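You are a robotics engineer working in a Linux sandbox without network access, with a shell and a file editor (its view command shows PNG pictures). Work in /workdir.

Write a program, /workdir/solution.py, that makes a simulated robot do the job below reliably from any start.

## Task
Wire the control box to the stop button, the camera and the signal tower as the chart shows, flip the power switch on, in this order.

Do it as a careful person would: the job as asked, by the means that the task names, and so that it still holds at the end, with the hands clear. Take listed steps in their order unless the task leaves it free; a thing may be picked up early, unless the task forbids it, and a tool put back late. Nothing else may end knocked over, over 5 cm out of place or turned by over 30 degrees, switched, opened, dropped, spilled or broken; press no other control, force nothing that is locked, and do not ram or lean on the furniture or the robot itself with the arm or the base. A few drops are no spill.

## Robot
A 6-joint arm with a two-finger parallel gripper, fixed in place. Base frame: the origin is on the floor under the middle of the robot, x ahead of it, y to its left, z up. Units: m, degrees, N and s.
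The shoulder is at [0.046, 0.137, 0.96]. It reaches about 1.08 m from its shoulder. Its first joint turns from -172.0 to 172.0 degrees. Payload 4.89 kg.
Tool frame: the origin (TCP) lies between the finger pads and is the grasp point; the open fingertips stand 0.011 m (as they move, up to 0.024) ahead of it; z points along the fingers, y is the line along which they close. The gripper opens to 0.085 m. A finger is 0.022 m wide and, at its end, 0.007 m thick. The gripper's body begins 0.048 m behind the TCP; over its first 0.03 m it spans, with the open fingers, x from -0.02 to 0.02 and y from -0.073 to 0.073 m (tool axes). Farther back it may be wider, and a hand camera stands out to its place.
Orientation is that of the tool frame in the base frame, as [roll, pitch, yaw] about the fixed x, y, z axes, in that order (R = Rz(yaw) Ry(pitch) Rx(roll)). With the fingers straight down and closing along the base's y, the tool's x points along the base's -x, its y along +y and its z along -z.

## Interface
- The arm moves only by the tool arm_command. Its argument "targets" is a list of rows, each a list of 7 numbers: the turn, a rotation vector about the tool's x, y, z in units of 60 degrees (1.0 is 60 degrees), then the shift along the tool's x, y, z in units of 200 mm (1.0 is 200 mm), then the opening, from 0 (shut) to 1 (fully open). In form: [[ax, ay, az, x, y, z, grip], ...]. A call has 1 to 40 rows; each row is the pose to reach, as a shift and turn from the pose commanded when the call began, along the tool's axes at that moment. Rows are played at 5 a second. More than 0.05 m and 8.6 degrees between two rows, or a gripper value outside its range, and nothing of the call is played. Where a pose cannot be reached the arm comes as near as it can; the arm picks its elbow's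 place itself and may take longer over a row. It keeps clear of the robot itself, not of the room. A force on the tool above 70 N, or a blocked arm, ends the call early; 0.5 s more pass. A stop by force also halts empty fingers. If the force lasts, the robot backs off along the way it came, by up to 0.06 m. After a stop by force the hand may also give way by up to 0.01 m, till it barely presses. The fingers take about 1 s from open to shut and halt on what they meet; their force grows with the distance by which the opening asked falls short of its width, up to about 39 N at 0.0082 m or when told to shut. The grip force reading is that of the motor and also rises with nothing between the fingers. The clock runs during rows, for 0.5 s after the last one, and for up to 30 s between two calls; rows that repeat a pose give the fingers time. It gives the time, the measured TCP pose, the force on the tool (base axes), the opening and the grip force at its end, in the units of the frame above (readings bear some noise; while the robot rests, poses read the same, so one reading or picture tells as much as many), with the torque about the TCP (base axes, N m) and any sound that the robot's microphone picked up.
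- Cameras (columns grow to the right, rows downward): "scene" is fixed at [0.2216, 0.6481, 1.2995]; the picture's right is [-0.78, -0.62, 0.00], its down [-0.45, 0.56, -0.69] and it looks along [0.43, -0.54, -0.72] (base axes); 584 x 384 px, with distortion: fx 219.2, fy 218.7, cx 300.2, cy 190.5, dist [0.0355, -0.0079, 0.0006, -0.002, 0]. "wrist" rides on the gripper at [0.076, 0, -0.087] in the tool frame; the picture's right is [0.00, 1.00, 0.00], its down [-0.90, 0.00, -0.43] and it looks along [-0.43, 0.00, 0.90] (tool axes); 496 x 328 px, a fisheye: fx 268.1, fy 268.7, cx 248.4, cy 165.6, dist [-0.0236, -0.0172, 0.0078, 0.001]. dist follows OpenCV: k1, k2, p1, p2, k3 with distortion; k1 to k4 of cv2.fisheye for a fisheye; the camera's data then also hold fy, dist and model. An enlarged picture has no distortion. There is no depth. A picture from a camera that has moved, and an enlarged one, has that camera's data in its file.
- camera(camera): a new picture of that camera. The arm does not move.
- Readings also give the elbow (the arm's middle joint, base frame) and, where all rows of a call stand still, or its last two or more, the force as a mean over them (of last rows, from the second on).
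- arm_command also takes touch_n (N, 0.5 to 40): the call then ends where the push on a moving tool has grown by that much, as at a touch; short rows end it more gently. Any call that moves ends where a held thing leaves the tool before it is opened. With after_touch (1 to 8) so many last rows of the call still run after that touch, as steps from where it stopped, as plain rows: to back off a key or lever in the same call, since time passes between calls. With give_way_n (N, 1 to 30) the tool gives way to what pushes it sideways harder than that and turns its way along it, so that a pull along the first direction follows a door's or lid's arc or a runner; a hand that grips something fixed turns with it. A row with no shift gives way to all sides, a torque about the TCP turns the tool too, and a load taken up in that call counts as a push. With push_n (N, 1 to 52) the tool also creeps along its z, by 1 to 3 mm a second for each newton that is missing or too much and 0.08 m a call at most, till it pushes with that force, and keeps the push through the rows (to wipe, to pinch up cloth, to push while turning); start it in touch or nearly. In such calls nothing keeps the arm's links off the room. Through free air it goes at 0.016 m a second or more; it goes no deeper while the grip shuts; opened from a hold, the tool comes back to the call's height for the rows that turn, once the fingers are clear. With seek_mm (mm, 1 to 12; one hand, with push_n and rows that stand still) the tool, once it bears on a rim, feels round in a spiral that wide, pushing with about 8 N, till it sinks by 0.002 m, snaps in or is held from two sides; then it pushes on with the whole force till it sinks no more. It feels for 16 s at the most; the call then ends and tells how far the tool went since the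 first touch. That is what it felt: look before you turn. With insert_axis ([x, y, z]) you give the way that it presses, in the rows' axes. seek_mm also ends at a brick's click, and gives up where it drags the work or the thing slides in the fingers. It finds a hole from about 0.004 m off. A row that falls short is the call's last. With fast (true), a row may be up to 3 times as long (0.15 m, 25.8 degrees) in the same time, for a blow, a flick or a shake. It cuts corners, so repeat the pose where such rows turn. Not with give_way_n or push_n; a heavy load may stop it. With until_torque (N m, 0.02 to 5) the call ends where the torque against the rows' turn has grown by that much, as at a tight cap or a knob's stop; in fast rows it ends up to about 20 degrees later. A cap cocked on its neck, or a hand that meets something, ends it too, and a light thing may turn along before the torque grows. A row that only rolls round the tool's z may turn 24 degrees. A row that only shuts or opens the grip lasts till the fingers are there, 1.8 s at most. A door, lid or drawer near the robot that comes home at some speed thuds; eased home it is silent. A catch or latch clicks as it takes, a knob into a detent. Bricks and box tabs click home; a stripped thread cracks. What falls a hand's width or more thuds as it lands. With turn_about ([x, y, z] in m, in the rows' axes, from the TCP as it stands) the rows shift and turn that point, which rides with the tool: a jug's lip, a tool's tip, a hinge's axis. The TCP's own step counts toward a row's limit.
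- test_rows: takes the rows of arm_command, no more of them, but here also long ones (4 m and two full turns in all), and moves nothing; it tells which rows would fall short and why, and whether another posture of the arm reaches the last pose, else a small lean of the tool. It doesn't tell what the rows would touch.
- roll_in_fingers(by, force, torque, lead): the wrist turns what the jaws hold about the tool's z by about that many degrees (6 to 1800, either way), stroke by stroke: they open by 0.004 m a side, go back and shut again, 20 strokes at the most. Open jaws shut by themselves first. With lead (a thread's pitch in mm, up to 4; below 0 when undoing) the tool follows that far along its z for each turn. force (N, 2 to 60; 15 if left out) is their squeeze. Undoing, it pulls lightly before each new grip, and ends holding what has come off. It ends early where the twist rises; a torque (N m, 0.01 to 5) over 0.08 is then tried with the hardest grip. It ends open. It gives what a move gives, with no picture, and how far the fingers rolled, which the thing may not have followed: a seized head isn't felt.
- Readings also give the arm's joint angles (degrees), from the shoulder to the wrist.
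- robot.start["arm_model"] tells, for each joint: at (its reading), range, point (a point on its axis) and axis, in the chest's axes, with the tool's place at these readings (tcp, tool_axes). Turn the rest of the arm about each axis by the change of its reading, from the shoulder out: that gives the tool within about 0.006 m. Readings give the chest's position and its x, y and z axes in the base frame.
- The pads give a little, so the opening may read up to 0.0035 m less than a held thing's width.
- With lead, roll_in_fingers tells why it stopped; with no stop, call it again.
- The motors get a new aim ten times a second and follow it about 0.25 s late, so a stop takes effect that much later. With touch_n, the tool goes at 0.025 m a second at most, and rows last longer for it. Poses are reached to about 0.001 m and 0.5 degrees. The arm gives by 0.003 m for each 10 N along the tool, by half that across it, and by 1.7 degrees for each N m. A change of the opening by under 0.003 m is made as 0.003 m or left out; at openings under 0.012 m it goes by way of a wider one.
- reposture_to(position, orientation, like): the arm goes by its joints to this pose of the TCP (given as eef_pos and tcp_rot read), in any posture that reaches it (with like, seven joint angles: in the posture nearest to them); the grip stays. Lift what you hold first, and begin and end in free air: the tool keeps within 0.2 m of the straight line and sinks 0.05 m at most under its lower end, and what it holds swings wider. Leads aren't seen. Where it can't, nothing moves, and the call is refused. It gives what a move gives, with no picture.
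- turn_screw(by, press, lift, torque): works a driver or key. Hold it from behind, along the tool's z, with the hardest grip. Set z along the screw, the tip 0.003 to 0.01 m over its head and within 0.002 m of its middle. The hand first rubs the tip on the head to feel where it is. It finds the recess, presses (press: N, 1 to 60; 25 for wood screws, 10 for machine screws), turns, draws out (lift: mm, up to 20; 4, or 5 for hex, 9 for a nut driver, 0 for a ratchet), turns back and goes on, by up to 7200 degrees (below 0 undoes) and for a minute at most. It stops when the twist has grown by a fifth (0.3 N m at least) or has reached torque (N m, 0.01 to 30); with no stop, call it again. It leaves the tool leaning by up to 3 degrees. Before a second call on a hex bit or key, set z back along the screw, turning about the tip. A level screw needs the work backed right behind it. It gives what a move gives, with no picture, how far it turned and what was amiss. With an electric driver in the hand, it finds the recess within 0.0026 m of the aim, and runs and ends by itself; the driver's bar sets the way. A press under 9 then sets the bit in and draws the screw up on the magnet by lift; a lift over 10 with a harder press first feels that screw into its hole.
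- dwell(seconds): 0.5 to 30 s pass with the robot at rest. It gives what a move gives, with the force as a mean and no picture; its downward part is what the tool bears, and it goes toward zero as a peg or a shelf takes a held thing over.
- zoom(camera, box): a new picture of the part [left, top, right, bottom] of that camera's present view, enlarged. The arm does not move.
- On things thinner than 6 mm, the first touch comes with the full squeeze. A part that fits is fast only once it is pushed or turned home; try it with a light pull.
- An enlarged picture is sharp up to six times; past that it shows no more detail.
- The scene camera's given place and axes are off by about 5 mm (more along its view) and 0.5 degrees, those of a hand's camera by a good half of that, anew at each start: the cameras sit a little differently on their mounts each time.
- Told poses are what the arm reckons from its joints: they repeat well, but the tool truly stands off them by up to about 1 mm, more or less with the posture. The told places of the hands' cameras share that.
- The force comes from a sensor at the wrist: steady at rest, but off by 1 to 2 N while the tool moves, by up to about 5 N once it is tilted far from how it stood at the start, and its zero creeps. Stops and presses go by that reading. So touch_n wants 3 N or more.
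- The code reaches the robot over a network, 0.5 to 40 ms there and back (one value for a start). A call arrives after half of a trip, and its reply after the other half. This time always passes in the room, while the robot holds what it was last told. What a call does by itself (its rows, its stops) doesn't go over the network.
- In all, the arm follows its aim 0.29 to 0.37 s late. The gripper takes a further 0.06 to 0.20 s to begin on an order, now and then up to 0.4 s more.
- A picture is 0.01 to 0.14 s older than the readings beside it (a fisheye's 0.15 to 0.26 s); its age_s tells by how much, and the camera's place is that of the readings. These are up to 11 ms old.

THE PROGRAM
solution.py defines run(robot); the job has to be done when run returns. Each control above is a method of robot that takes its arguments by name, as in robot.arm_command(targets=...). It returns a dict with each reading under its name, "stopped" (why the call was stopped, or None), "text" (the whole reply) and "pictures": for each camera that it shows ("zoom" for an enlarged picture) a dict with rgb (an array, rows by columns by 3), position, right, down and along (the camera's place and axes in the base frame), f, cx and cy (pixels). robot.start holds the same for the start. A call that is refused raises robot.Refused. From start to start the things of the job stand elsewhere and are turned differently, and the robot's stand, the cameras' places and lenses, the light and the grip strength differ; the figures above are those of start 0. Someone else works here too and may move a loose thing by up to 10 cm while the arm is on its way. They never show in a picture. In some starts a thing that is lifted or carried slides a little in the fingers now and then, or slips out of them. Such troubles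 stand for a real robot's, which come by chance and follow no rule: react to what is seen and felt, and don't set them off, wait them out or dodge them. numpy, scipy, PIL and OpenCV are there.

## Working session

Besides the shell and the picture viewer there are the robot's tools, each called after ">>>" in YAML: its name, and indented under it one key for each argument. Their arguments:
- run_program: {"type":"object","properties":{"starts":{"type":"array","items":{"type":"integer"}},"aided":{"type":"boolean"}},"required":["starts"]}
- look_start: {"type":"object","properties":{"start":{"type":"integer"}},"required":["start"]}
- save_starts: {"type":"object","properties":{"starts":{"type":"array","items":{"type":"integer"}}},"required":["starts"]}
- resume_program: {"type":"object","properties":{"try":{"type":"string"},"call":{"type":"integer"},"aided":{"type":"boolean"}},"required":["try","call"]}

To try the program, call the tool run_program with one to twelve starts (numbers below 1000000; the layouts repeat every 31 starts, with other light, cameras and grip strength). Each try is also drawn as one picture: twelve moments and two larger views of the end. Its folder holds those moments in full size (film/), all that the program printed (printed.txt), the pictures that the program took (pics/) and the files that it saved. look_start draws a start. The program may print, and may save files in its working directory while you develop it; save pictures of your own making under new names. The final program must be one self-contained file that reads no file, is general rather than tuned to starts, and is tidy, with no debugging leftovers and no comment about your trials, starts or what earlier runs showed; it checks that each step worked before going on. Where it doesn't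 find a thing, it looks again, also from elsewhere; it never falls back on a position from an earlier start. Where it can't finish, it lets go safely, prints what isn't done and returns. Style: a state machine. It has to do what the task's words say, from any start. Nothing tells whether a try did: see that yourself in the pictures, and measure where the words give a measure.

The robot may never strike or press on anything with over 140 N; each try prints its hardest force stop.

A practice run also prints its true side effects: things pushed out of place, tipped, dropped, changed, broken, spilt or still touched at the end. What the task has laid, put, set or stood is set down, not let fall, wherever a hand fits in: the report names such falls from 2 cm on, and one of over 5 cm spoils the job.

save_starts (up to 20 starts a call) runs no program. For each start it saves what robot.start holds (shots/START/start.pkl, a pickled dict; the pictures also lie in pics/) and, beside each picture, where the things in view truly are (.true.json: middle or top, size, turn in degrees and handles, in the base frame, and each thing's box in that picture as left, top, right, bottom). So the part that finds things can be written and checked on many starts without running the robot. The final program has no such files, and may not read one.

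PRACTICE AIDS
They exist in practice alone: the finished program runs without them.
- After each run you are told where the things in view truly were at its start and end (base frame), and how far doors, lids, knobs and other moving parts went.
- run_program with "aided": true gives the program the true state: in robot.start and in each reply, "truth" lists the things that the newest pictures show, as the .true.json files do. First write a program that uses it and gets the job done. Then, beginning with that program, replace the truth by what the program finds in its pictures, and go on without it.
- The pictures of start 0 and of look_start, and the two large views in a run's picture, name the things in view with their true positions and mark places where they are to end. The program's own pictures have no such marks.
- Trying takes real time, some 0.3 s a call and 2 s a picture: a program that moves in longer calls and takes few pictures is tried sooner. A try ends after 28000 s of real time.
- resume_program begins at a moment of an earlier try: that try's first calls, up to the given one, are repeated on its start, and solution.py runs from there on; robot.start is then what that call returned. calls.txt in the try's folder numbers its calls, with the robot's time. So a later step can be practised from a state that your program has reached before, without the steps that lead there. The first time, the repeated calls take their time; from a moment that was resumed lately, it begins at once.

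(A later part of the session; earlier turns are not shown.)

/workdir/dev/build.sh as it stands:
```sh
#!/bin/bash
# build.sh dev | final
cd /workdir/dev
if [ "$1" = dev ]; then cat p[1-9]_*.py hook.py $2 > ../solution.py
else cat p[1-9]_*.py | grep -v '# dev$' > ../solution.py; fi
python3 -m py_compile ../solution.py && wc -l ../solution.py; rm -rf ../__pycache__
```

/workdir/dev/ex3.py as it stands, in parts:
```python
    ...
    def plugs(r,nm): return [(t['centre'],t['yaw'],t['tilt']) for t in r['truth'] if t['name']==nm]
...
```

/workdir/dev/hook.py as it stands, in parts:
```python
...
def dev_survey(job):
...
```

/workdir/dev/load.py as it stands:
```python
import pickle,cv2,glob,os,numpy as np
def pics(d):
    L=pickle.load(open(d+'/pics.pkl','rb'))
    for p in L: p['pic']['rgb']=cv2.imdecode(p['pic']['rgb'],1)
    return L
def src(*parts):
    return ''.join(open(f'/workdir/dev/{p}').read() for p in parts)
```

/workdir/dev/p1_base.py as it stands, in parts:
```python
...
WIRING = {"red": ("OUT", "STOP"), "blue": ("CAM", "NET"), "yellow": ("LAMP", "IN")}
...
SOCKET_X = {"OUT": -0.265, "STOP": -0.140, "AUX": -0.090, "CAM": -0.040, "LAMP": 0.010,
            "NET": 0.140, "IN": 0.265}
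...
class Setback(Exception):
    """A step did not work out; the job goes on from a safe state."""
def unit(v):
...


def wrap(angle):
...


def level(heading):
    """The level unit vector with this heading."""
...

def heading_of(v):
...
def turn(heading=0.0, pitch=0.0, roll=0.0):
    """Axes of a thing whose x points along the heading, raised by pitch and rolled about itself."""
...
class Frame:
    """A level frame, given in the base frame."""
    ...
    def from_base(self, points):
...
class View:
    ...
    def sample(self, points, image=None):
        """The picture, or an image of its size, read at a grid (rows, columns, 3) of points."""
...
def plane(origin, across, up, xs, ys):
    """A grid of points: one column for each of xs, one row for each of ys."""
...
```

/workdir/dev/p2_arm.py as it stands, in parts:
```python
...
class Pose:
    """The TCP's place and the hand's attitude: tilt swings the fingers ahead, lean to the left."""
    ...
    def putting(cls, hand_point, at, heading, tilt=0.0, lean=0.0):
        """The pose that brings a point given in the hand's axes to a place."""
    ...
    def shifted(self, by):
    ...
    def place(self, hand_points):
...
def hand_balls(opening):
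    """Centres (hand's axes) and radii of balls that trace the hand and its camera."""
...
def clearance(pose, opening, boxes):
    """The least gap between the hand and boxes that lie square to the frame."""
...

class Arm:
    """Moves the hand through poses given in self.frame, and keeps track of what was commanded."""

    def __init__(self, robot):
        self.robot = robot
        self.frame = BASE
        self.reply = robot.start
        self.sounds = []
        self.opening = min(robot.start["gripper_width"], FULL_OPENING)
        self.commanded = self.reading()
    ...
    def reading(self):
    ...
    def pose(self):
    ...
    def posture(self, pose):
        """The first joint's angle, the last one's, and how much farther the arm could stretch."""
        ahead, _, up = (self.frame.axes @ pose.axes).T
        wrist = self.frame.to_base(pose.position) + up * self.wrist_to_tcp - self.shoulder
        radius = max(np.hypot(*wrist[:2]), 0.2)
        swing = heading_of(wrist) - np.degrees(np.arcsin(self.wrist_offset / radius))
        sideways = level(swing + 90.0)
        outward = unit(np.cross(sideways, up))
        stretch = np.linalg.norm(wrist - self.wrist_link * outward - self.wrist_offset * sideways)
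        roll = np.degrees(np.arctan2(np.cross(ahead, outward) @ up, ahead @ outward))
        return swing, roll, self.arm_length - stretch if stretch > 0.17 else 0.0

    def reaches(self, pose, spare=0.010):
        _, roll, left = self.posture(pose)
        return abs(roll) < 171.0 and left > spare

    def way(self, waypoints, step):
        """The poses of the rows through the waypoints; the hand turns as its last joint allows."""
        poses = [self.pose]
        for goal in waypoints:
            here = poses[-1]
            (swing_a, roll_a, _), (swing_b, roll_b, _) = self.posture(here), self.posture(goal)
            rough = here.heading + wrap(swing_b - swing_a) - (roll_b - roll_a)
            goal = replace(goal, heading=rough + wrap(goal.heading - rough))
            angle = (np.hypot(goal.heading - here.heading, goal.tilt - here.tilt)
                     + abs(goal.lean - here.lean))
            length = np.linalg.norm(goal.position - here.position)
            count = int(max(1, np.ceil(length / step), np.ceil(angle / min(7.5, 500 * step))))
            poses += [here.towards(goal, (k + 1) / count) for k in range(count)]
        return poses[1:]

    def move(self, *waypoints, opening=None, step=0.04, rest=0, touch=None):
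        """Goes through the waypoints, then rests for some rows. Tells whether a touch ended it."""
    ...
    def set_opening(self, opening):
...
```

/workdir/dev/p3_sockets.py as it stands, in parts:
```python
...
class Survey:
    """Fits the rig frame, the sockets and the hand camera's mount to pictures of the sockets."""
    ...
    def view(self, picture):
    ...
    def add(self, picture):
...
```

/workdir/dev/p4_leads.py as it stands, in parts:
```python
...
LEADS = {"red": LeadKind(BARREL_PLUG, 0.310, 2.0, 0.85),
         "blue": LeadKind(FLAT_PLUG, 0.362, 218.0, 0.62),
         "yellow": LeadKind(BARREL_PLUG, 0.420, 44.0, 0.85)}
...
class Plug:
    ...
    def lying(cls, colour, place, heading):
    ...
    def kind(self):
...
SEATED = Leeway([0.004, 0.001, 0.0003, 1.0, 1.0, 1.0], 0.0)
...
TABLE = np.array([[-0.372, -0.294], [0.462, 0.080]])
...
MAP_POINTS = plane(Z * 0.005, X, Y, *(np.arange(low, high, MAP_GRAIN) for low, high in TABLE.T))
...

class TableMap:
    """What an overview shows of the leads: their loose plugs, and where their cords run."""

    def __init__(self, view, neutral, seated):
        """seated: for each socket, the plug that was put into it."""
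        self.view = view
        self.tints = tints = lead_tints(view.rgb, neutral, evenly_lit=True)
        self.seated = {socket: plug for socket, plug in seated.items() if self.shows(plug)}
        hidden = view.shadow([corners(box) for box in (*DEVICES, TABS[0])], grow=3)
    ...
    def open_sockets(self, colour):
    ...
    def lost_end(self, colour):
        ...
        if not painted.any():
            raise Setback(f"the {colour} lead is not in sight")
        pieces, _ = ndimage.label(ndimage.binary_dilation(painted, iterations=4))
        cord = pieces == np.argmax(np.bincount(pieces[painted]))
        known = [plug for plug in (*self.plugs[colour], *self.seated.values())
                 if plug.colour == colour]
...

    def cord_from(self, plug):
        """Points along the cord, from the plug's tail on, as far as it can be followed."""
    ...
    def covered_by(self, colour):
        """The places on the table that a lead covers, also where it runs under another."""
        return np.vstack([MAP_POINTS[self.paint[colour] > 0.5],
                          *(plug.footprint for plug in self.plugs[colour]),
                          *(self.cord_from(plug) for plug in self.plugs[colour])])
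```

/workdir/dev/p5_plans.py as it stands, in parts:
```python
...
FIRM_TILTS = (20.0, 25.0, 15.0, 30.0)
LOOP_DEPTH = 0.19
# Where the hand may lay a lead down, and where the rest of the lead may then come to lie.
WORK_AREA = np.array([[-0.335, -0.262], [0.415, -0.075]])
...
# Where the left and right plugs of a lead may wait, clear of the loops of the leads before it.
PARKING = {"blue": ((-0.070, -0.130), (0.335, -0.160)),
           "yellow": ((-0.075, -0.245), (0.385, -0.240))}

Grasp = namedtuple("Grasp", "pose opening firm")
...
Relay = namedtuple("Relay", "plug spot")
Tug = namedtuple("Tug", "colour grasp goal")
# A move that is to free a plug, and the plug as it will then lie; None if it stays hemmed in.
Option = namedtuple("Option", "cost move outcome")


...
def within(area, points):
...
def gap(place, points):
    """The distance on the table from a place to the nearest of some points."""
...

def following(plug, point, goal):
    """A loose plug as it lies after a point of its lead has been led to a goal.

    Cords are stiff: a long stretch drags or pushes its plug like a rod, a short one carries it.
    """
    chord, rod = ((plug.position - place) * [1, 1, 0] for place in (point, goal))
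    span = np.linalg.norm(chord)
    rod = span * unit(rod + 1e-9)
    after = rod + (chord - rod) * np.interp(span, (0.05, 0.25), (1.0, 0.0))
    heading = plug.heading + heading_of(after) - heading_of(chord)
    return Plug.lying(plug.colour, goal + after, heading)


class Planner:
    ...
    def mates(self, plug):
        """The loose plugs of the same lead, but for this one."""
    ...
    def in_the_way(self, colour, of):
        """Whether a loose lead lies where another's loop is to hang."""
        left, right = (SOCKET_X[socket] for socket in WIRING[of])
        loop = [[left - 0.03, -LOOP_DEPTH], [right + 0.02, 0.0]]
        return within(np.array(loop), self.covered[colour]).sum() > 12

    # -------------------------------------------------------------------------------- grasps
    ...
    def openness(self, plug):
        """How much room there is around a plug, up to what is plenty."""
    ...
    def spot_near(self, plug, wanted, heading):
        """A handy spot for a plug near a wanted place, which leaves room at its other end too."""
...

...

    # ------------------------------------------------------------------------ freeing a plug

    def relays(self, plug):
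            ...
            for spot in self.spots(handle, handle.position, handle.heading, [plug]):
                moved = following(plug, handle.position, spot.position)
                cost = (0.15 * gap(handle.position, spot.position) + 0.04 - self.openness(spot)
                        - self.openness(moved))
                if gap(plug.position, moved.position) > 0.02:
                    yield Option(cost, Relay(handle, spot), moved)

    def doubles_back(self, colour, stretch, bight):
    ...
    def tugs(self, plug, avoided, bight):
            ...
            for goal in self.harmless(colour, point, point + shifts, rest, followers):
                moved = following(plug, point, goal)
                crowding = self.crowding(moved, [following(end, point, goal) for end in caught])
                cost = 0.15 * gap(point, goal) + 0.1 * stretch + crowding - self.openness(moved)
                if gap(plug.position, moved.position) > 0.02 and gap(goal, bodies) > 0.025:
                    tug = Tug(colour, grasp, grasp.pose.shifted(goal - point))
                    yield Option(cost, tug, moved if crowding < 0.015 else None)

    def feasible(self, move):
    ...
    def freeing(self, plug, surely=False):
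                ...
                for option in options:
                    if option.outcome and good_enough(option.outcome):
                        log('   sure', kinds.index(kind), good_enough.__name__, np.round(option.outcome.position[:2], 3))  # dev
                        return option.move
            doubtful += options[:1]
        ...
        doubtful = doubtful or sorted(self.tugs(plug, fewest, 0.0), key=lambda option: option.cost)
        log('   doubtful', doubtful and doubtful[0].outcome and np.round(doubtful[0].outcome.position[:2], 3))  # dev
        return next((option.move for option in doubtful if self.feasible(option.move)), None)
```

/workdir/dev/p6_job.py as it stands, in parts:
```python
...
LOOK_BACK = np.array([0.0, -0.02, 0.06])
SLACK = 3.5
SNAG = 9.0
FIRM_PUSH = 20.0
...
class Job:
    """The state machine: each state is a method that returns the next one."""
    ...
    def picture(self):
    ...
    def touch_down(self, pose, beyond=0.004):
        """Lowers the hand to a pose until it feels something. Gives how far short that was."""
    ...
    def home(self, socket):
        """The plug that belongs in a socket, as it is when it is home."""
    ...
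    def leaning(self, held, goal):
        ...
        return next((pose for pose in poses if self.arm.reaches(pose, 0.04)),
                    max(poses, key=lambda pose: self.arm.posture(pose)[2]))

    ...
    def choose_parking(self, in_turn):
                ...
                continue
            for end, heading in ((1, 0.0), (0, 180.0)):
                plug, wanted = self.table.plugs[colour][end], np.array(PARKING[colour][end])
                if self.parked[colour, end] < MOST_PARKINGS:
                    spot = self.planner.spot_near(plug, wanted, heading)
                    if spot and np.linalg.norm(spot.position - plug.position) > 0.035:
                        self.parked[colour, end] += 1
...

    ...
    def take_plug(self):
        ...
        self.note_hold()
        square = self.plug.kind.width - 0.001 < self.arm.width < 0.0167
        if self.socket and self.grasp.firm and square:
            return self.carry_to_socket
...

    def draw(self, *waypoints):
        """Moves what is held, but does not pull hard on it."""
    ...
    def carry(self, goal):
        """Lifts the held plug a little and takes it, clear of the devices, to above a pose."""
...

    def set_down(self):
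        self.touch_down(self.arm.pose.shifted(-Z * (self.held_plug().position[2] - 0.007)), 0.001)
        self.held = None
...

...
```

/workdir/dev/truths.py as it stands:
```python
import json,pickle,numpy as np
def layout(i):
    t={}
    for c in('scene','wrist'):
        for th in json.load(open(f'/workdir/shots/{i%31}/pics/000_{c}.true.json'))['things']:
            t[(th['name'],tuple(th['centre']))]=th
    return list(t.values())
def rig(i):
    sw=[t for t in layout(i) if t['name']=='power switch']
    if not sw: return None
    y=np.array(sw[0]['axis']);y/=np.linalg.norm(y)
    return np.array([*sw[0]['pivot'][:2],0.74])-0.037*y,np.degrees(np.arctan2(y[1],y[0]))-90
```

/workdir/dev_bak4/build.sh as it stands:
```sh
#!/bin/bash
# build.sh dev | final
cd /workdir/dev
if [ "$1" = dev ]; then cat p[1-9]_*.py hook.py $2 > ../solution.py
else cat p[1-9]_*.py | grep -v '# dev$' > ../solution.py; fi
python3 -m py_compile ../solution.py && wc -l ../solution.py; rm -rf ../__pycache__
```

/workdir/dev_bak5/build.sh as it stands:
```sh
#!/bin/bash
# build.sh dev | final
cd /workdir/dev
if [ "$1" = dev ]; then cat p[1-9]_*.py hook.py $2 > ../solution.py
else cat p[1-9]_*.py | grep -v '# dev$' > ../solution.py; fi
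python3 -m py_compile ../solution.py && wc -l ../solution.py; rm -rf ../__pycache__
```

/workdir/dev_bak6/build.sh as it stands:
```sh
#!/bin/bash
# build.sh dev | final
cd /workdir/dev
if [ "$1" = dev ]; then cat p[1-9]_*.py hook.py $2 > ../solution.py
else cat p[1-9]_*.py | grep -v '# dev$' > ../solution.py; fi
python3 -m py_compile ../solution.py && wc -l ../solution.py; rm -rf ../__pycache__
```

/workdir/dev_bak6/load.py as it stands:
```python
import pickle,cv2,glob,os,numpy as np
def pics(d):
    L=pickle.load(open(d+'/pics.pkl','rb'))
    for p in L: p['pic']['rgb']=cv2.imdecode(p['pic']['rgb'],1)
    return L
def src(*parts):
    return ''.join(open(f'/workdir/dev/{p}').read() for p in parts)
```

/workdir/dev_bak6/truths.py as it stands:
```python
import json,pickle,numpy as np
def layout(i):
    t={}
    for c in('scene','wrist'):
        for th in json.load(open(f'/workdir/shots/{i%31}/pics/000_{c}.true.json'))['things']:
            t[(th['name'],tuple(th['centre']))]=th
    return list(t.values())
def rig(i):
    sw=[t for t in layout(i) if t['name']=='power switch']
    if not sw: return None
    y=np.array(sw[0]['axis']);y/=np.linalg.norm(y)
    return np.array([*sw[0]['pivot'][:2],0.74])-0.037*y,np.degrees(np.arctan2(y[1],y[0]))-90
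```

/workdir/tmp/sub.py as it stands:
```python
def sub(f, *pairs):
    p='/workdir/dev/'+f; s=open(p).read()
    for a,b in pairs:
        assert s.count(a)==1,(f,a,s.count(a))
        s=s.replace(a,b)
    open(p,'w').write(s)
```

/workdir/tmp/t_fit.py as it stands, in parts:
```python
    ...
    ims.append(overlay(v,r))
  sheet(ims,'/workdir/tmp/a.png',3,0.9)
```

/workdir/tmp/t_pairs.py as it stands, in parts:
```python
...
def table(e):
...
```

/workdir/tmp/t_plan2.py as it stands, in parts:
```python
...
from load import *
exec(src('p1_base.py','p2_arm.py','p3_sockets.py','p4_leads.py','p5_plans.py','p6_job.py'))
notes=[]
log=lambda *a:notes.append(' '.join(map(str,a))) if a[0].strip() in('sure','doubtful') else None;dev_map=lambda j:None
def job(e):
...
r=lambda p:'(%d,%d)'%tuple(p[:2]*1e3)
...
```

```bash
cd /workdir && rm -rf dev_bak7 && cp -r dev dev_bak7 && python3 tmp/ov_data.py && (python3 tmp/t_plan2.py '*' -first > tmp/first_before.txt; cat tmp/first_before.txt) && cat > tmp/e6.py <<'EOF'
from sub import sub
sub('p5_plans.py',
('''PARKING = {"blue": ((-0.070, -0.130), (0.335, -0.160)),
           "yellow": ((-0.075, -0.245), (0.385, -0.240))}
''','''PARKING = {"blue": ((-0.030, -0.130), (0.375, -0.160)),
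           "yellow": ((-0.075, -0.245), (0.385, -0.240))}
PARKING_HEADINGS = (168.0, 0.0)
'''),
('''# A move that is to free a plug, and the plug as it will then lie; None if it stays hemmed in.
Option = namedtuple("Option", "cost move outcome")
''','''# A move that is to free a plug, and the ways the plug may then lie; none if it stays hemmed in.
Option = namedtuple("Option", "cost move outcomes")
'''),
('''def following(plug, point, goal):
    """A loose plug as it lies after a point of its lead has been led to a goal.

    Cords are stiff: a long stretch drags or pushes its plug like a rod, a short one carries it.
    """
    chord, rod = ((plug.position - place) * [1, 1, 0] for place in (point, goal))
    span = np.linalg.norm(chord)
    rod = span * unit(rod + 1e-9)
    after = rod + (chord - rod) * np.interp(span, (0.05, 0.25), (1.0, 0.0))
    heading = plug.heading + heading_of(after) - heading_of(chord)
    return Plug.lying(plug.colour, goal + after, heading)
''','''def following(plug, point, goal, sway=0.5):
    """A loose plug as it lies after a point of its lead has been led to a goal.

    Cords are stiff: a short stretch carries its plug, a long one drags or pushes it like a rod.
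    sway, from 0 to 1: how readily the plug leaves its own line when it follows a long stretch.
    """
    chord, rod = ((plug.position - place) * [1, 1, 0] for place in (point, goal))
    span, line = np.linalg.norm(chord), level(plug.heading)
    slide = span * unit(rod + 1e-9) - rod
    rod = rod + sway * slide + (1.0 - sway) * line * (slide @ line)
    after = rod + (chord - rod) * np.interp(span, (0.05, 0.25), (1.0, 0.0))
    heading = plug.heading + heading_of(after) - heading_of(chord)
    return Plug.lying(plug.colour, goal + after, heading)


def outcomes(plug, point, goal):
    """The two extreme ways in which a plug may follow such a move.

    There are none if it would hardly stir, or if a long stretch is not pulled and may just bend.
    """
    span = gap(plug.position, point)
    ends = [following(plug, point, goal, sway) for sway in (0.0, 1.0)]
    taut = span < 0.12 or gap(plug.position, goal) > span + 0.03
    return ends if taut and gap(plug.position, [end.position for end in ends]) > 0.02 else []
'''),
('''        """Whether a loose lead lies where another's loop is to hang."""
        left, right = (SOCKET_X[socket] for socket in WIRING[of])
        loop = [[left - 0.03, -LOOP_DEPTH], [right + 0.02, 0.0]]
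        return within(np.array(loop), self.covered[colour]).sum() > 12
''','''        """Whether a loose lead lies on or under another, or where its loop is yet to hang."""
        left, right = (SOCKET_X[socket] for socket in WIRING[of])
        loop = np.array([[left - 0.03, -LOOP_DEPTH], [right + 0.02, 0.0]])
        if self.table.open_sockets(of) and within(loop, self.covered[colour]).sum() > 12:
            return True
        return any(gap(place, self.covered[of]) < 0.005 for place in self.covered[colour])
'''),
('''                moved = following(plug, handle.position, spot.position)
                cost = (0.15 * gap(handle.position, spot.position) + 0.04 - self.openness(spot)
                        - self.openness(moved))
                if gap(plug.position, moved.position) > 0.02:
                    yield Option(cost, Relay(handle, spot), moved)
''','''                ends = outcomes(plug, handle.position, spot.position)
                if ends:
                    cost = (0.15 * gap(handle.position, spot.position) + 0.04 - self.openness(spot)
                            - min(map(self.openness, ends)))
                    yield Option(cost, Relay(handle, spot), ends)
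'''),
('''                moved = following(plug, point, goal)
                crowding = self.crowding(moved, [following(end, point, goal) for end in caught])
                cost = 0.15 * gap(point, goal) + 0.1 * stretch + crowding - self.openness(moved)
                if gap(plug.position, moved.position) > 0.02 and gap(goal, bodies) > 0.025:
                    tug = Tug(colour, grasp, grasp.pose.shifted(goal - point))
                    yield Option(cost, tug, moved if crowding < 0.015 else None)
''','''                ends = outcomes(plug, point, goal)
                if ends and gap(goal, bodies) > 0.025:
                    dragged = [following(other, point, goal) for other in caught]
                    crowding = max(self.crowding(end, dragged) for end in ends)
                    cost = (0.15 * gap(point, goal) + 0.1 * stretch + crowding
                            - min(map(self.openness, ends)))
                    tug = Tug(colour, grasp, grasp.pose.shifted(goal - point))
                    yield Option(cost, tug, ends if crowding < 0.015 else [])
'''),
('''                    if option.outcome and good_enough(option.outcome):
                        log('   sure', kinds.index(kind), good_enough.__name__, np.round(option.outcome.position[:2], 3))  # dev
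''','''                    if option.outcomes and all(map(good_enough, option.outcomes)):
                        log('   sure', kinds.index(kind), good_enough.__name__, *(np.round(end.position[:2], 3) for end in option.outcomes))  # dev
'''),
('''doubtful and doubtful[0].outcome and np.round(doubtful[0].outcome.position[:2], 3))''','''doubtful and [np.round(end.position[:2], 3) for end in doubtful[0].outcomes])'''),
)
sub('p6_job.py',
('''            for end, heading in ((1, 0.0), (0, 180.0)):
''','''            for end in (1, 0):
'''),
('''self.planner.spot_near(plug, wanted, heading)
                    if spot and''','''self.planner.spot_near(plug, wanted, PARKING_HEADINGS[end])
                    if spot and'''))
EOF
cd tmp && python3 e6.py && cd .. && python3 tmp/t_plan2.py '*' -first > tmp/first_after.txt; echo; diff <(sed 's/ [0-9.]*s$//' tmp/first_before.txt) <(sed 's/ [0-9.]*s$//' tmp/first_after.txt) | grep '^>' 
```

```text
1062
0130 18 rFF bFF yFF  blue (248,-79)->(334,-145) 0.0s
0141 18 rFF bFF yFF  blue (182,-91)->(334,-145) 0.0s
01413 18 rFF bFF yFF  blue (164,-183)->(349,-130) 0.0s
01419 18 rFF bFF yFF  yellow (240,-111)->(384,-240) 0.0s
01425 18 rtt bFt yFF  TUG red (-209,-23)->(-139,-144) w0.016    sure 0 firm_grasp [-0.27  -0.113] 0.2s
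01511 18 rFt bFF yFF  blue (210,-195)->(334,-160) 0.0s
01514 18 rFL bFF yFF  blue (248,-73)->(364,-160) 0.0s
01515 18 rtF bFF yFt  blue (260,-183)->(334,-160) 0.0s
0152 18 rFF bFF yFF  blue (170,-167)->(334,-160) 0.0s
01524 18 rFL btL yFF  red (-305,-69)->OUT 0.0s
01526 18 rFF bFF yFF  blue (230,-139)->(349,-130) 0.0s
01527 18 rLt bFF yFF  yellow (192,-91)->(384,-240) 0.0s
01529 18 rFL bLt yFF  blue (-205,-51)->(-220,-186)    sure 0 firm_grasp [ 0.16  -0.053] 0.3s
0153 18 rtF bFF yFF  blue (244,-183)->(334,-160) 0.0s
0154 18 rFt bFL yFF  blue (116,-153)->(334,-145) 0.0s
0155 18 rLt btF yFt  TUG yellow (107,-55)->(142,-116) w0.016    sure 0 firm_grasp [ 0.202 -0.091] 0.3s
0157 18 rtL bFF yFF  blue (112,-135)->(334,-160) 0.0s
01610 18 rFF bFF yFF  blue (204,-157)->(319,-145) 0.0s
01612 18 rFF bFF yFF  blue (220,-141)->(334,-160) 0.0s
01616 18 rtF bFF yFF  yellow (262,-229)->(384,-240) 0.0s
01617 18 rFF bFF yFF  yellow (172,-191)->(384,-240) 0.0s
01618 18 rFF bFF yFF  yellow (190,-231)->(384,-240) 0.0s
01620 18 rFt bFF yFF  blue (134,-95)->(334,-160) 0.0s
01621 18 rFF bFF yFF  red (-211,-91)->OUT 0.0s
01622 20 rFt bFF yFF  yellow (174,-55)->(384,-240) 0.0s
01623 18 rtF bFF yFF  blue (188,-191)->(349,-190) 0.0s
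0166 20 rFF bFF yFF  blue (208,-159)->(334,-160) 0.0s
0168 20 rFF bFF yFF  blue (230,-173)->(334,-160) 0.0s
0169 18 rFL btF yFF  yellow (178,-109)->(384,-240) 0.0s
01728 18 rFF bFF yFF  yellow (316,-163)->(384,-240) 0.0s
01730 18 rtt bFF yFF  TUG red (-165,-61)->(-165,-101) w0.016    sure 0 firm_grasp [-0.212 -0.102] 0.2s

> 0130 18 rFF bFF yFF  blue (248,-79)->(374,-145)
> 0141 18 rFF bFF yFF  blue (182,-91)->(374,-145)
> 01413 18 rFF bFF yFF  blue (164,-183)->(359,-130)
> 01425 18 rtt bFt yFF  TUG red (-209,-23)->(-139,-144) w0.016    sure 0 firm_grasp [-0.267 -0.097] [-0.27  -0.113]
> 01511 18 rFt bFF yFF  blue (210,-195)->(374,-175)
> 01514 18 rFL bFF yFF  blue (248,-73)->(374,-175)
> 01515 18 rtF bFF yFt  TUG yellow (270,-72)->(235,-133) w0.016    sure 0 firm_grasp [ 0.318 -0.097] [ 0.319 -0.102]
> 0152 18 rFF bFF yFF  blue (170,-167)->(374,-160)
> 01526 18 rFF bFF yFF  blue (230,-139)->(359,-130)
> 01529 18 rFL bLt yFF  yellow (-93,-181)->(-75,-245)
> 0153 18 rtF bFF yFF  blue (244,-183)->(374,-160)
> 0154 18 rFt bFL yFF  blue (116,-153)->(374,-160)
> 0155 18 rLt btF yFt  TUG yellow (107,-55)->(142,-116) w0.016    sure 0 firm_grasp [ 0.201 -0.09 ] [ 0.202 -0.091]
> 0157 18 rtL bFF yFF  blue (112,-135)->(374,-160)
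> 01610 18 rFF bFF yFF  blue (204,-157)->(389,-145)
> 01612 18 rFF bFF yFF  blue (220,-141)->(374,-160)
> 01620 18 rFt bFF yFF  blue (134,-95)->(374,-160)
> 01623 18 rtF bFF yFF  yellow (400,-147)->(384,-240)
> 0166 20 rFF bFF yFF  blue (208,-159)->(374,-160)
> 0168 20 rFF bFF yFF  blue (230,-173)->(374,-160)
> 01730 18 rtt bFF yFF  yellow (312,-265)->(384,-240)
```

```bash
cd /workdir && cat > tmp/t_touch.py <<'EOF'
import sys;sys.path[:0]=['/workdir/dev','/workdir/tmp']
from t_plan2 import *
seen=set()
for e in pickle.load(open('/workdir/tmp/ov.pkl','rb')):
    d,n=e[:2]
    if not any(fnmatch.fnmatch(f'{d}#{n}',a) for a in sys.argv[1:] if a[0]!='-'): continue
    k=int(d.split('start')[1])%31
    if '-first' in sys.argv:
        if k in seen: continue
        seen.add(k)
    j=job(e);C=j.planner.covered;o=[]
    for a,b in(('blue','red'),('yellow','red'),('yellow','blue')):
        t=[p for p in C[a] if gap(p,C[b])<0.005]
        if t:o.append(f'{a[0]}/{b[0]} n={len(t)} {r(np.mean(t,axis=0))}')
    print(d,n,*o)
EOF
python3 tmp/t_touch.py '*' -first
```

```text
013_start0 18 b/r n=25 (-43,-116)
014_start1 18
014_start13 18 y/b n=57 (48,-194)
014_start19 18 b/r n=7 (-9,-129) y/r n=20 (27,-89)
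014_start25 18
015_start11 18
015_start14 18
015_start15 18 y/r n=7 (-233,-66) y/b n=50 (3,-143)
015_start2 18 y/b n=25 (-24,-163)
015_start24 18
015_start26 18 y/b n=6 (157,-151)
015_start27 18 b/r n=6 (-93,-119) y/r n=1 (-117,-141) y/b n=18 (-74,-131)
015_start29 18 b/r n=39 (108,-49) y/r n=1 (122,-59)
015_start3 18
015_start4 18 y/b n=29 (124,-167)
015_start5 18 b/r n=54 (-153,-37) y/b n=21 (24,-99)
015_start7 18
016_start10 18
016_start12 18
016_start16 18 y/r n=13 (-222,-47)
016_start17 18
016_start18 18 b/r n=11 (-38,-65)
016_start20 18
016_start21 18
016_start22 20
016_start23 18 y/r n=8 (-222,-70) y/b n=30 (35,-204)
016_start6 20
016_start8 20
016_start9 18 b/r n=24 (17,-83) y/b n=20 (90,-123)
017_start28 18 y/b n=23 (113,-142)
017_start30 18 y/r n=3 (-224,-57)
```

```bash
cd /workdir && cat > tmp/t_speck.py <<'EOF'
import sys;sys.path[:0]=['/workdir/dev','/workdir/tmp']
from t_plan2 import *
from collections import Counter
C=Counter();ims=[]
for k,e in enumerate(pickle.load(open('/workdir/tmp/ov.pkl','rb'))):
    d,n=e[:2]
    if not(n<21 or k%9==0): continue
    j=job(e);T=j.table
    for c in LEADS:
        m=T.paint[c]>0.5
        lab,N=ndimage.label(ndimage.binary_dilation(m,iterations=2))
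        tr=np.vstack([np.empty((0,3))]+[T.cord_from(p) for p in T.plugs[c]]+[p.footprint for p in T.plugs[c]])
        for i in range(1,N+1):
            P=MAP_POINTS[m&(lab==i)]
            if len(P)<60 and gap(P.mean(0),tr)>0.008:
                C[c,min(len(P)//5*5,60)]+=1
                if len(P)>=10: 
                    print(d,n,c,len(P),r(P.mean(0)),list(T.seated))
                    g=plane(P.mean(0),X,Y,np.arange(-.04,.04,.0005),np.arange(.04,-.04,-.0005))
                    im=np.ascontiguousarray(T.view.sample(g).astype(np.uint8)[...,::-1]);cv2.putText(im,f'{c[0]}{len(P)}',(2,14),0,.5,(0,255,0));ims.append(im)
print(sorted(C.items()))
ims=ims[:40];ims+=[ims[0]*0]*(-len(ims)%8)
cv2.imwrite('/workdir/tmp/a.png',np.vstack([np.hstack(ims[i:i+8]) for i in range(0,len(ims),8)]))
EOF
python3 tmp/t_speck.py | tail -45
```

```text
015_start24 208 yellow 23 (282,-52) ['OUT', 'STOP', 'CAM', 'NET', 'LAMP', 'IN']
016_start16 18 yellow 13 (-222,-47) []
019_start15 18 yellow 10 (-233,-66) []
[(('red', 0), 3), (('red', 5), 1), (('yellow', 0), 10), (('yellow', 5), 8), (('yellow', 10), 2), (('yellow', 20), 1)]
```

```bash
cd /workdir && cat > tmp/e7.py <<'EOF'
from sub import sub
sub('p4_leads.py',
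('''class TableMap:
''','''def piece_sizes(mask):
    """For each cell on or near a mask, how many of the mask's cells hang together with it."""
    pieces, _ = ndimage.label(ndimage.binary_dilation(mask, iterations=4))
    return np.bincount(pieces[mask], minlength=1)[pieces]


class TableMap:
'''),
('''        pieces, _ = ndimage.label(ndimage.binary_dilation(painted, iterations=4))
        cord = pieces == np.argmax(np.bincount(pieces[painted]))
''','''        sizes = piece_sizes(painted)
        cord = sizes == sizes.max()
'''),
('''        """The places on the table that a lead covers, also where it runs under another."""
        return np.vstack([MAP_POINTS[self.paint[colour] > 0.5],
''','''        """The places that a lead covers, also under another; specks are only reflections."""
        painted = self.paint[colour] > 0.5
        return np.vstack([MAP_POINTS[painted & (piece_sizes(painted) > 25)],
'''))
EOF
cd tmp && python3 e7.py && cd .. && python3 tmp/t_plan2.py '*' -first > tmp/first_after.txt; cat tmp/first_after.txt; python3 tmp/t_plan2.py '023_start29#'{40,54,80,94,154,180,196,210,226} '023_start5#*' '023_start14#*'
```

```text
0130 18 rFF bFF yFF  blue (248,-79)->(374,-145) 0.1s
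0141 18 rFF bFF yFF  blue (182,-91)->(374,-145) 0.1s
01413 18 rFF bFF yFF  blue (164,-183)->(359,-130) 0.1s
01419 18 rFF bFF yFF  yellow (240,-111)->(384,-240) 0.0s
01425 18 rtt bFt yFF  TUG red (-209,-23)->(-139,-144) w0.016    sure 0 firm_grasp [-0.267 -0.097] [-0.27  -0.113] 0.2s
01511 18 rFt bFF yFF  blue (210,-195)->(374,-175) 0.1s
01514 18 rFL bFF yFF  blue (248,-73)->(374,-175) 0.1s
01515 18 rFF bFF yFt  blue (260,-183)->(374,-160) 0.1s
0152 18 rFF bFF yFF  blue (170,-167)->(374,-160) 0.1s
01524 18 rFL btL yFF  red (-305,-69)->OUT 0.1s
01526 18 rFF bFF yFF  blue (230,-139)->(359,-130) 0.1s
01527 18 rLt bFF yFF  yellow (192,-91)->(384,-240) 0.0s
01529 18 rFL bLt yFF  blue (-205,-51)->(-325,-96)    sure 0 light_grasp [ 0.076 -0.04 ] [ 0.076 -0.053] 0.5s
0153 18 rtF bFF yFF  blue (244,-183)->(374,-160) 0.1s
0154 18 rFt bFL yFF  blue (116,-153)->(374,-160) 0.1s
0155 18 rLt btF yFt  TUG yellow (107,-55)->(142,-116) w0.016    sure 0 firm_grasp [ 0.201 -0.09 ] [ 0.202 -0.091] 0.4s
0157 18 rtL bFF yFF  blue (112,-135)->(374,-160) 0.1s
01610 18 rFF bFF yFF  blue (204,-157)->(389,-145) 0.1s
01612 18 rFF bFF yFF  blue (220,-141)->(374,-160) 0.1s
01616 18 rtF bFF yFF  blue (184,-173)->(374,-160) 0.1s
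01617 18 rFF bFF yFF  yellow (172,-191)->(384,-240) 0.0s
01618 18 rFF bFF yFF  yellow (190,-231)->(384,-240) 0.0s
01620 18 rFt bFF yFF  blue (134,-95)->(374,-160) 0.1s
01621 18 rFF bFF yFF  red (-211,-91)->OUT 0.1s
01622 20 rFt bFF yFF  yellow (174,-55)->(384,-240) 0.0s
01623 18 rFF bFF yFF  blue (188,-191)->(359,-190) 0.1s
0166 20 rFF bFF yFF  blue (208,-159)->(374,-160) 0.1s
0168 20 rFF bFF yFF  blue (230,-173)->(374,-160) 0.1s
0169 18 rFL btF yFF  yellow (178,-109)->(384,-240) 0.0s
01728 18 rFF bFF yFF  yellow (316,-163)->(384,-240) 0.0s
01730 18 rFt bFF yFF  TUG red (96,-52)->(96,-92) w0.016    sure 0 firm_grasp [ 0.146 -0.09 ] [ 0.146 -0.09 ] 0.4s
02314 18 rFL bFF yFF  blue (248,-73)->(374,-175) 0.1s
02314 40 rFL bFF yFL  red (-261,-111)->OUT 0.1s
02314 66 rF bFF yFL  red (12,-69)->STOP 0.1s
02314 93 r bFF yFL  yellow (290,-153)->(384,-240) 0.1s
02314 109 r bFF yFF  yellow (-69,-195)->(-75,-245) 0.1s
02314 125 r bFF yFF  blue (-23,-157)->CAM 0.1s
02314 152 r bF yFF  blue (286,-179)->NET 0.1s
02314 181 r b yFF  yellow (-83,-237)->LAMP 0.1s
02314 200 r b ytF  TUG yellow (-42,-180)->(-42,-80) w0.016    sure 0 firm_grasp [-0.084 -0.1  ] [-0.084 -0.1  ] 0.5s
02314 216 r b ytF  yellow (326,-251)->(384,-240) 0.1s
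02314 232 r b yFF  yellow (-61,-187)->(-75,-245) 0.1s
02314 248 r b yFF  yellow (-77,-245)->LAMP 0.1s
02314 264 r b ytF  TUG yellow (-14,-193)->(-154,-193) w0.016    sure 0 firm_grasp [-0.196 -0.214] [-0.196 -0.214] 0.6s
02314 280 r b yFF  yellow (268,-231)->(384,-240) 0.1s
02314 296 r b yFF  yellow (-57,-203)->(-75,-245) 0.1s
02314 323 r b yF  yellow (384,-245)->IN 0.0s
02314 350 r b y  check_wiring 0.0s
02329 40 rFL bFt yFF  blue (-227,-187)->(-302,-232)    sure 0 light_grasp [ 0.065 -0.053] [ 0.069 -0.072] 0.5s
02329 54 rFF bFL yFF  blue (22,-89)->(374,-160) 0.1s
02329 80 rt bFt yFF  TUG blue (-74,-224)->(-94,-258) w0.016    sure 0 light_grasp [-0.011 -0.118] [-0.009 -0.12 ] 0.3s
02329 94 rt bFF yFF  blue (-87,-75)->(359,-145) 0.1s
02329 154 rF btF ytF  red (-115,-103)->STOP 0.1s
02329 180 r btF ytF  yellow (376,-211)->(339,-240) 0.1s
02329 196 r bLF ytF  TUG yellow (-22,-168)->(-22,-128) w0.016    sure 0 firm_grasp [-0.097 -0.141] [-0.097 -0.14 ] 0.5s
02329 210 r bFF yFF  yellow (-97,-149)->(-75,-245) 0.1s
02329 226 r bFF yFF  blue (-65,-197)->CAM 0.1s
0235 18 rLt btF yFt  TUG yellow (107,-55)->(142,-116) w0.016    sure 0 firm_grasp [ 0.201 -0.09 ] [ 0.202 -0.091] 0.4s
0235 37 rLt btF yFF  yellow (202,-83)->(384,-240) 0.0s
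0235 53 rLt btF yFF  blue (214,-143)->(374,-160) 0.1s
0235 69 rLt bFF yFF  red (-289,-65)->OUT 1.2s
0235 85 rFt bFF yFF  blue (340,-159)->(389,-160) 0.1s
0235 99 rFt bFF yFF  yellow (-69,-181)->(-60,-230) 0.1s
0235 115 rFt bFF yLF  yellow (-69,-181)->(-135,-230) 0.1s
0235 131 rFt bFF yFF  yellow (-69,-181)->(-60,-230) 0.1s
0235 156 rt bFF yFF  blue (340,-159)->(389,-160) 0.1s
0235 170 rF bFF yFF  red (-119,-101)->STOP 0.1s
0235 196 r bFF yFF  yellow (-71,-181)->(-75,-245) 0.1s
0235 212 r bFF yFF  blue (-51,-125)->CAM 0.1s
0235 239 r bF yFF  blue (288,-165)->NET 0.1s
0235 266 r b yFF  yellow (-75,-245)->LAMP 0.1s
0235 292 r b yF  yellow (378,-243)->IN 0.0s
0235 319 r b y  check_wiring 0.0s
```

```bash
cd /workdir && python3 - <<'EOF'
import sys,json,glob;sys.path[:0]=['/workdir/dev','/workdir/tmp']
from load import *
from truths import rig
import numpy as np
exec(src('p1_base.py','p2_arm.py'))
for i in range(31):
    t=json.load(open(glob.glob(f'shots/{i}/pics/*scene*.true.json')[0]))
    t=t if isinstance(t,list) else t.get('things',t)
    R=rig(i)
    if i==0: print(R, [x['name'] for x in t])
    try:
        o,yaw=R[0],R[1]
    except Exception as e: print(e);break
    F=Frame(np.array(o),yaw)
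    S=pickle.load(open(f'shots/{i}/start.pkl','rb'))
    print(i,'robot',np.round(F.from_base(S['chest position'])[:2],2),[(x['name'],*np.round(F.from_base(x.get('centre',x.get('top')))[:3],2).tolist()) for x in t if not any(k in x['name'] for k in('plug','switch','stop','camera','tower','control','cord','lead','cable'))])
EOF
```

```text
(array([0.545, 0.595, 0.74 ]), np.float64(0.0)) ['red lead', 'red plug', 'red plug', 'blue lead', 'blue plug', 'blue plug', 'yellow lead', 'yellow plug', 'yellow plug', 'power switch']
0 robot [-0.55 -0.6 ] []
1 robot [-0.44 -0.65] []
2 robot [-0.54 -0.6 ] []
3 robot [-0.45 -0.7 ] []
4 robot [-0.55 -0.59] []
5 robot [-0.44 -0.65] []
6 robot [-0.4 -0.7] []
'NoneType' object is not subscriptable
```

View /workdir/start0/pics/000_scene.png

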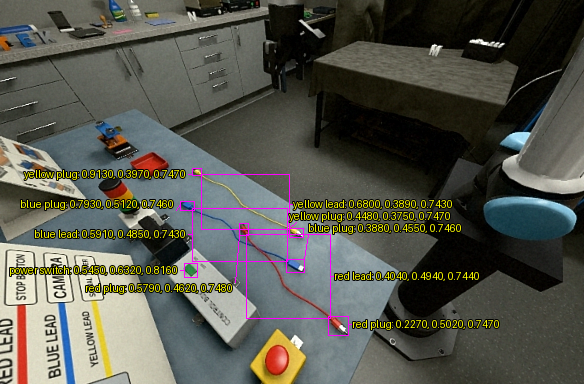

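```bash
cd /workdir && grep -n 'posture(' dev/p*.py && cat > tmp/e8.py <<'EOF'
from sub import sub
sub('p2_arm.py',
('''class Arm:
''','''# The angles of the arm's first and last joint, how much farther it could stretch, and the height of
# the forearm's end.
Posture = namedtuple("Posture", "swing roll spare forearm_height")


class Arm:
'''),
('''        """The first joint's angle, the last one's, and how much farther the arm could stretch."""
''',''),
('''        stretch = np.linalg.norm(wrist - self.wrist_link * outward - self.wrist_offset * sideways)
''','''        forearm = wrist - self.wrist_link * outward - self.wrist_offset * sideways
        stretch = np.linalg.norm(forearm)
'''),
('''        return swing, roll, self.arm_length - stretch if stretch > 0.17 else 0.0
''','''        return Posture(swing, roll, self.arm_length - stretch if stretch > 0.17 else 0.0,
                       self.frame.from_base(self.shoulder + forearm)[2])
'''),
('''        _, roll, left = self.posture(pose)
        return abs(roll) < 171.0 and left > spare
''','''        posture = self.posture(pose)
        return abs(posture.roll) < 171.0 and posture.spare > spare
'''),
('''            (swing_a, roll_a, _), (swing_b, roll_b, _) = self.posture(here), self.posture(goal)
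            rough = here.heading + wrap(swing_b - swing_a) - (roll_b - roll_a)
''','''            before, after = self.posture(here), self.posture(goal)
            rough = here.heading + wrap(after.swing - before.swing) - (after.roll - before.roll)
'''))
sub('p5_plans.py',
('''LOOP_DEPTH = 0.19
''','''TIPPING_LEAN = 62.0
TIPPING_OPENING = 0.022
LOOP_DEPTH = 0.19
'''),
('''    # ------------------------------------------------------------------------ freeing a plug
''','''    def tipping(self, plug, held, sides):
        """A pose that lays a held plug down near its place, rolled far over to one of the sides."""
        centres, radii = hand_balls(TIPPING_OPENING)
        spots = [(0.002 * abs(swing) + gap(plug.position, spot.position)
                  - 4.0 * self.openness(spot), spot) for swing in np.arange(-60.0, 61.0, 15.0)
                 for spot in self.spots(plug, plug.position, plug.heading + swing, self.mates(plug))]
        for (_, spot), side in product(sorted(spots, key=lambda pair: pair[0]), sides):
            pose = Pose.putting(held.position, spot.position, spot.heading, -held.pitch,
                                side * TIPPING_LEAN)
            hand = pose.place(centres)
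            pose = pose.shifted(Z * (0.001 - (hand[:, 2] - radii).min()))
            way = [replace(pose, lean=pose.lean * share).shifted(Z * 0.03) for share in (0, 0.5, 1)]
            if (self.arm.posture(pose).forearm_height > 0.085
                    and (hand[:, 0] + radii).max() < TABLE[1, 0]
                    and all(self.arm.reaches(p) and clearance(p, TIPPING_OPENING, self.fixed) > 0.02
                            for p in (pose, *way))):
                return pose
        return None

    # ------------------------------------------------------------------------ freeing a plug
'''))
sub('p6_job.py',
('self.arm.posture(pose)[2]','self.arm.posture(pose).spare'),
('''        square = self.plug.kind.width - 0.001 < self.arm.width < 0.0167
''','''        if not self.plug.kind.round_pin and self.arm.width < 0.0145:
            return self.tip_plug_over
        square = self.plug.kind.width - 0.001 < self.arm.width < 0.0167
'''),
('''    def set_down(self):
''','''    def tip_plug_over(self):
        """Lays a flat plug down rolled so far that it falls on its next side."""
        pose = self.planner.tipping(self.plug, self.held, SIDES)
        log('   tipping', pose)  # dev
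        if pose is None:
            raise Setback(f"there is no room to turn the {self.plug.colour} plug over")
        self.carry(Pose.putting(self.held.position, pose.place(self.held.position), pose.heading,
                                pose.tilt))
        self.draw(pose.shifted(Z * 0.03))
        self.touch_down(pose, 0.0)
        self.picture()  # dev
        self.held = None
        self.arm.set_opening(TIPPING_OPENING)
        self.picture()  # dev
        back = self.arm.pose.shifted(level(pose.heading - np.sign(pose.lean) * 90.0) * 0.025)
        self.draw(back)
        self.picture()  # dev
        self.draw(back.shifted(Z * 0.04), replace(back, lean=0.0).shifted(Z * 0.06))
        return self.look_over

    def set_down(self):
'''),
('''SLACK = 3.5
''','''SIDES = (1.0, -1.0)
SLACK = 3.5
'''))
EOF
cd tmp && python3 e8.py && cd .. && cat > tmp/mk_resume.py <<'EOF'
# mk_resume.py RUN SEATED,... [extra python] -> dev/ex_resume.py
import sys,pickle,numpy as np
run,seated=sys.argv[1],[s for s in sys.argv[2].split(',') if s]
S=pickle.load(open(f'/workdir/shots/{int(run.split("start")[1])%31}/start.pkl','rb'))
o,yaw,m=pickle.load(open(f'/workdir/runs/{run}/sv.pkl','rb'))
model={k:np.asarray(v).tolist() for k,v in S['arm_model'].items()}
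open('/workdir/dev/ex_resume.py','w').write(f'''
# ---- dev: resume {run}
def _run(robot):
    robot.start = {{**robot.start, "arm_model": {{k: np.array(v) for k, v in {model}.items()}}, "chest position": {list(map(float,S['chest position']))}}}
    job = Job(robot)
    job.survey = Survey(Frame(np.array({o.tolist()}), {float(yaw)})); job.survey.mount = np.array({m.tolist()}); job.survey.table_height = job.survey.frame.origin[2]
    job.arm.frame = job.survey.frame
    last = job.picture(); job.survey.pictures = [last]
    position, axes = job.arm.reading()
    job.lens = axes.T @ np.column_stack([last["right"], last["down"], last["along"], last["position"] - position])
    dev_survey(job)
    for s in {seated}: job.seated[s] = job.home(s)
    job.find_rig = job.look_over
    job.run()
_map = Job.map_table
def _mt(self, picture):
    _map(self, picture)
    log('   BLUE', [(np.round(self.arm.frame.from_base(t['centre']), 3), t['yaw'], t['tilt'], t['foot_top_z']) for t in self.robot.truth or [] if t['name'] == 'blue plug'])
Job.map_table = _mt
'''+'\n'.join(sys.argv[3:])+'\n')
EOF
cat > tmp/t_tip.py <<'EOF'
import sys;sys.path[:0]=['/workdir/dev','/workdir/tmp']
from t_plan2 import *
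seen=set()
for e in pickle.load(open('/workdir/tmp/ov.pkl','rb')):
    d,n=e[:2]
    k=(int(d.split('start')[1])%31,len(e[4]))
    if k in seen or len(e[4]) not in (2,3) or int(d[:3])<19: continue
    seen.add(k);j=job(e);o=[]
    for p in j.table.plugs['blue']:
        for side in(1,-1):
            t=time.time()
            q=j.planner.tipping(p,Plug('blue',-Z*0.021,turn(0,-20)),(side,))
            o.append(f"{r(p.position)}{int(p.heading)} s{side}:"+(f"{r(q.position-p.position)}{int(wrap(q.heading-p.heading))} z{q.place(-Z*0.021)[2]*1e3:.0f}" if q else 'NONE')+f' {time.time()-t:.1f}s')
    print(d,n,*o,sep=' | ')
EOF
python3 tmp/t_tip.py | cut -c1-250
```

```text
dev/p2_arm.py:151:    def posture(self, pose):
dev/p2_arm.py:164:        _, roll, left = self.posture(pose)
dev/p2_arm.py:172:            (swing_a, roll_a, _), (swing_b, roll_b, _) = self.posture(here), self.posture(goal)
dev/p6_job.py:133:                    max(poses, key=lambda pose: self.arm.posture(pose)[2]))
019_start11 | 92 | (-61,-161)180 s1:(17,7)-45 z22 0.4s | (-61,-161)180 s-1:(7,-2)0 z22 0.3s | (342,-161)0 s1:(-2,-18)15 z22 0.2s | (342,-161)0 s-1:(-104,-18)30 z22 0.5s
019_start11 | 222 | (288,-167)0 s1:(-32,-3)15 z22 0.1s | (288,-167)0 s-1:(-74,-3)30 z22 0.1s
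019_start12 | 130 | (-59,-137)170 s1:(16,-21)-30 z22 0.4s | (-59,-137)170 s-1:(4,-18)0 z22 0.3s | (342,-157)0 s1:(-2,-18)15 z22 0.2s | (342,-157)0 s-1:(-59,-33)30 z22 0.4s
019_start12 | 173 | (290,-163)0 s1:(-32,-3)15 z22 0.1s | (290,-163)0 s-1:(-74,-18)30 z22 0.2s
019_start14 | 130 | (-97,-153)180 s1:(17,7)-45 z22 0.4s | (-97,-153)180 s-1:(2,-18)-15 z22 0.3s | (306,-121)9 s1:(0,-3)15 z22 0.3s | (306,-121)9 s-1:(-13,-92)15 z22 0.4s
019_start14 | 189 | (296,-125)9 s1:(-29,-18)15 z22 0.1s | (296,-125)9 s-1:(-88,-62)15 z22 0.1s
019_start15 | 195 | (-77,-143)170 s1:(18,19)-45 z22 0.3s | (-77,-143)170 s-1:(4,-3)0 z22 0.3s | (326,-157)0 s1:(-2,-48)15 z22 0.2s | (326,-157)0 s-1:(-14,-33)30 z22 0.3s
019_start15 | 269 | (290,-161)0 s1:(-27,-3)30 z22 0.1s | (290,-161)0 s-1:(-74,-18)30 z22 0.1s
019_start19 | 138 | (-63,-111)170 s1:(16,-51)-30 z22 0.4s | (-63,-111)170 s-1:(-10,-48)0 z22 0.3s | (340,-157)0 s1:(-2,-18)15 z22 0.2s | (340,-157)0 s-1:(-14,-33)30 z22 0.4s
019_start19 | 224 | (290,-163)0 s1:(-47,-18)15 z22 0.1s | (290,-163)0 s-1:(-74,-18)30 z22 0.1s
019_start24 | 77 | (-53,-49)180 s1:(-27,-97)-45 z22 0.3s | (-53,-49)180 s-1:(-11,-44)-60 z22 0.2s | (348,-19)9 s1:(-17,-155)-60 z22 0.2s | (348,-19)9 s-1:(-16,-141)30 z22 0.2s
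019_start24 | 210 | (260,-99)29 s1:(-30,-11)45 z22 0.1s | (260,-99)29 s-1:(-17,-22)15 z22 0.1s
019_start25 | 119 | (-75,-169)-160 s1:(16,8)-60 z22 0.4s | (-75,-169)-160 s-1:(18,0)45 z22 0.3s | (306,-35)19 s1:(-47,-73)45 z22 0.2s | (306,-35)19 s-1:(-47,-69)30 z22 0.3s
019_start25 | 177 | (284,-49)29 s1:(-18,-119)30 z22 0.1s | (284,-49)29 s-1:(-33,-42)30 z22 0.1s
019_start29 | 161 | (-79,-125)160 s1:(18,0)-45 z22 0.3s | (-79,-125)160 s-1:(5,-17)15 z22 0.3s | (272,-79)50 s1:(8,-31)0 z22 0.2s | (272,-79)50 s-1:(-45,-79)-15 z22 0.3s
019_start29 | 236 | (270,-79)29 s1:(2,-33)0 z22 0.1s | (270,-79)29 s-1:(-44,-93)0 z22 0.2s
019_start3 | 173 | (-59,-163)180 s1:(17,7)-45 z22 0.3s | (-59,-163)180 s-1:(7,-17)0 z22 0.2s | (342,-159)0 s1:(2,-18)30 z22 0.2s | (342,-159)0 s-1:(-14,-33)30 z22 0.3s
019_start3 | 207 | (288,-165)0 s1:(-27,-3)30 z22 0.1s | (288,-165)0 s-1:(-74,-3)30 z22 0.1s
019_start30 | 125 | (-99,-157)180 s1:(17,7)-45 z22 0.4s | (-99,-157)180 s-1:(7,-2)0 z22 0.3s | (302,-135)0 s1:(-2,-48)15 z22 0.3s | (302,-135)0 s-1:(-14,-63)30 z22 0.6s
019_start30 | 152 | (294,-137)9 s1:(-29,-18)15 z22 0.1s | (294,-137)9 s-1:(-61,-6)30 z22 0.1s
019_start5 | 188 | (-81,-97)130 s1:(17,-24)0 z22 0.3s | (-81,-97)130 s-1:(15,-18)30 z22 0.3s | (276,-173)19 s1:(0,-18)0 z22 0.3s | (276,-173)19 s-1:(-30,10)15 z22 0.3s
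019_start5 | 247 | (276,-173)9 s1:(-49,-33)0 z22 0.1s | (276,-173)9 s-1:(-58,-17)15 z22 0.1s
019_start9 | 200 | (-83,-59)150 s1:(18,-42)-30 z22 0.2s | (-83,-59)150 s-1:(7,-62)30 z22 0.2s | (308,-161)-10 s1:(4,-18)45 z22 0.3s | (308,-161)-10 s-1:(-15,-19)45 z22 0.3s
019_start9 | 242 | (290,-163)0 s1:(-27,-3)30 z22 0.1s | (290,-163)0 s-1:(-47,22)45 z22 0.1s
022_start44 | 93 | (-59,-189)180 s1:(-63,-30)-15 z22 0.4s | (-59,-189)180 s-1:(7,27)0 z22 0.3s | (338,-127)9 s1:(0,-18)15 z22 0.2s | (338,-127)9 s-1:(-13,-77)15 z22 0.3s
022_start44 | 340 | (304,-133)0 s1:(-47,11)15 z22 0.1s | (304,-133)0 s-1:(-89,-48)30 z22 0.1s
023_start23 | 106 | (-43,-173)170 s1:(16,8)-30 z22 0.3s | (-43,-173)170 s-1:(4,-18)0 z22 0.2s | (358,-191)0 s1:(-2,-18)15 z22 0.2s | (358,-191)0 s-1:(-14,-3)30 z22 0.2s
023_start23 | 149 | (284,-193)-10 s1:(-30,11)30 z22 0.1s | (284,-193)-10 s-1:(-60,10)45 z22 0.1s
```

```bash
cd /workdir && python3 tmp/mk_resume.py 023_start29 OUT,STOP 'SIDES = (1.0,)' 'MOST_OVERVIEWS = 7' 'MOST_SETBACKS = 2' && dev/build.sh dev ex_resume.py
```

```text
1912 ../solution.py
```

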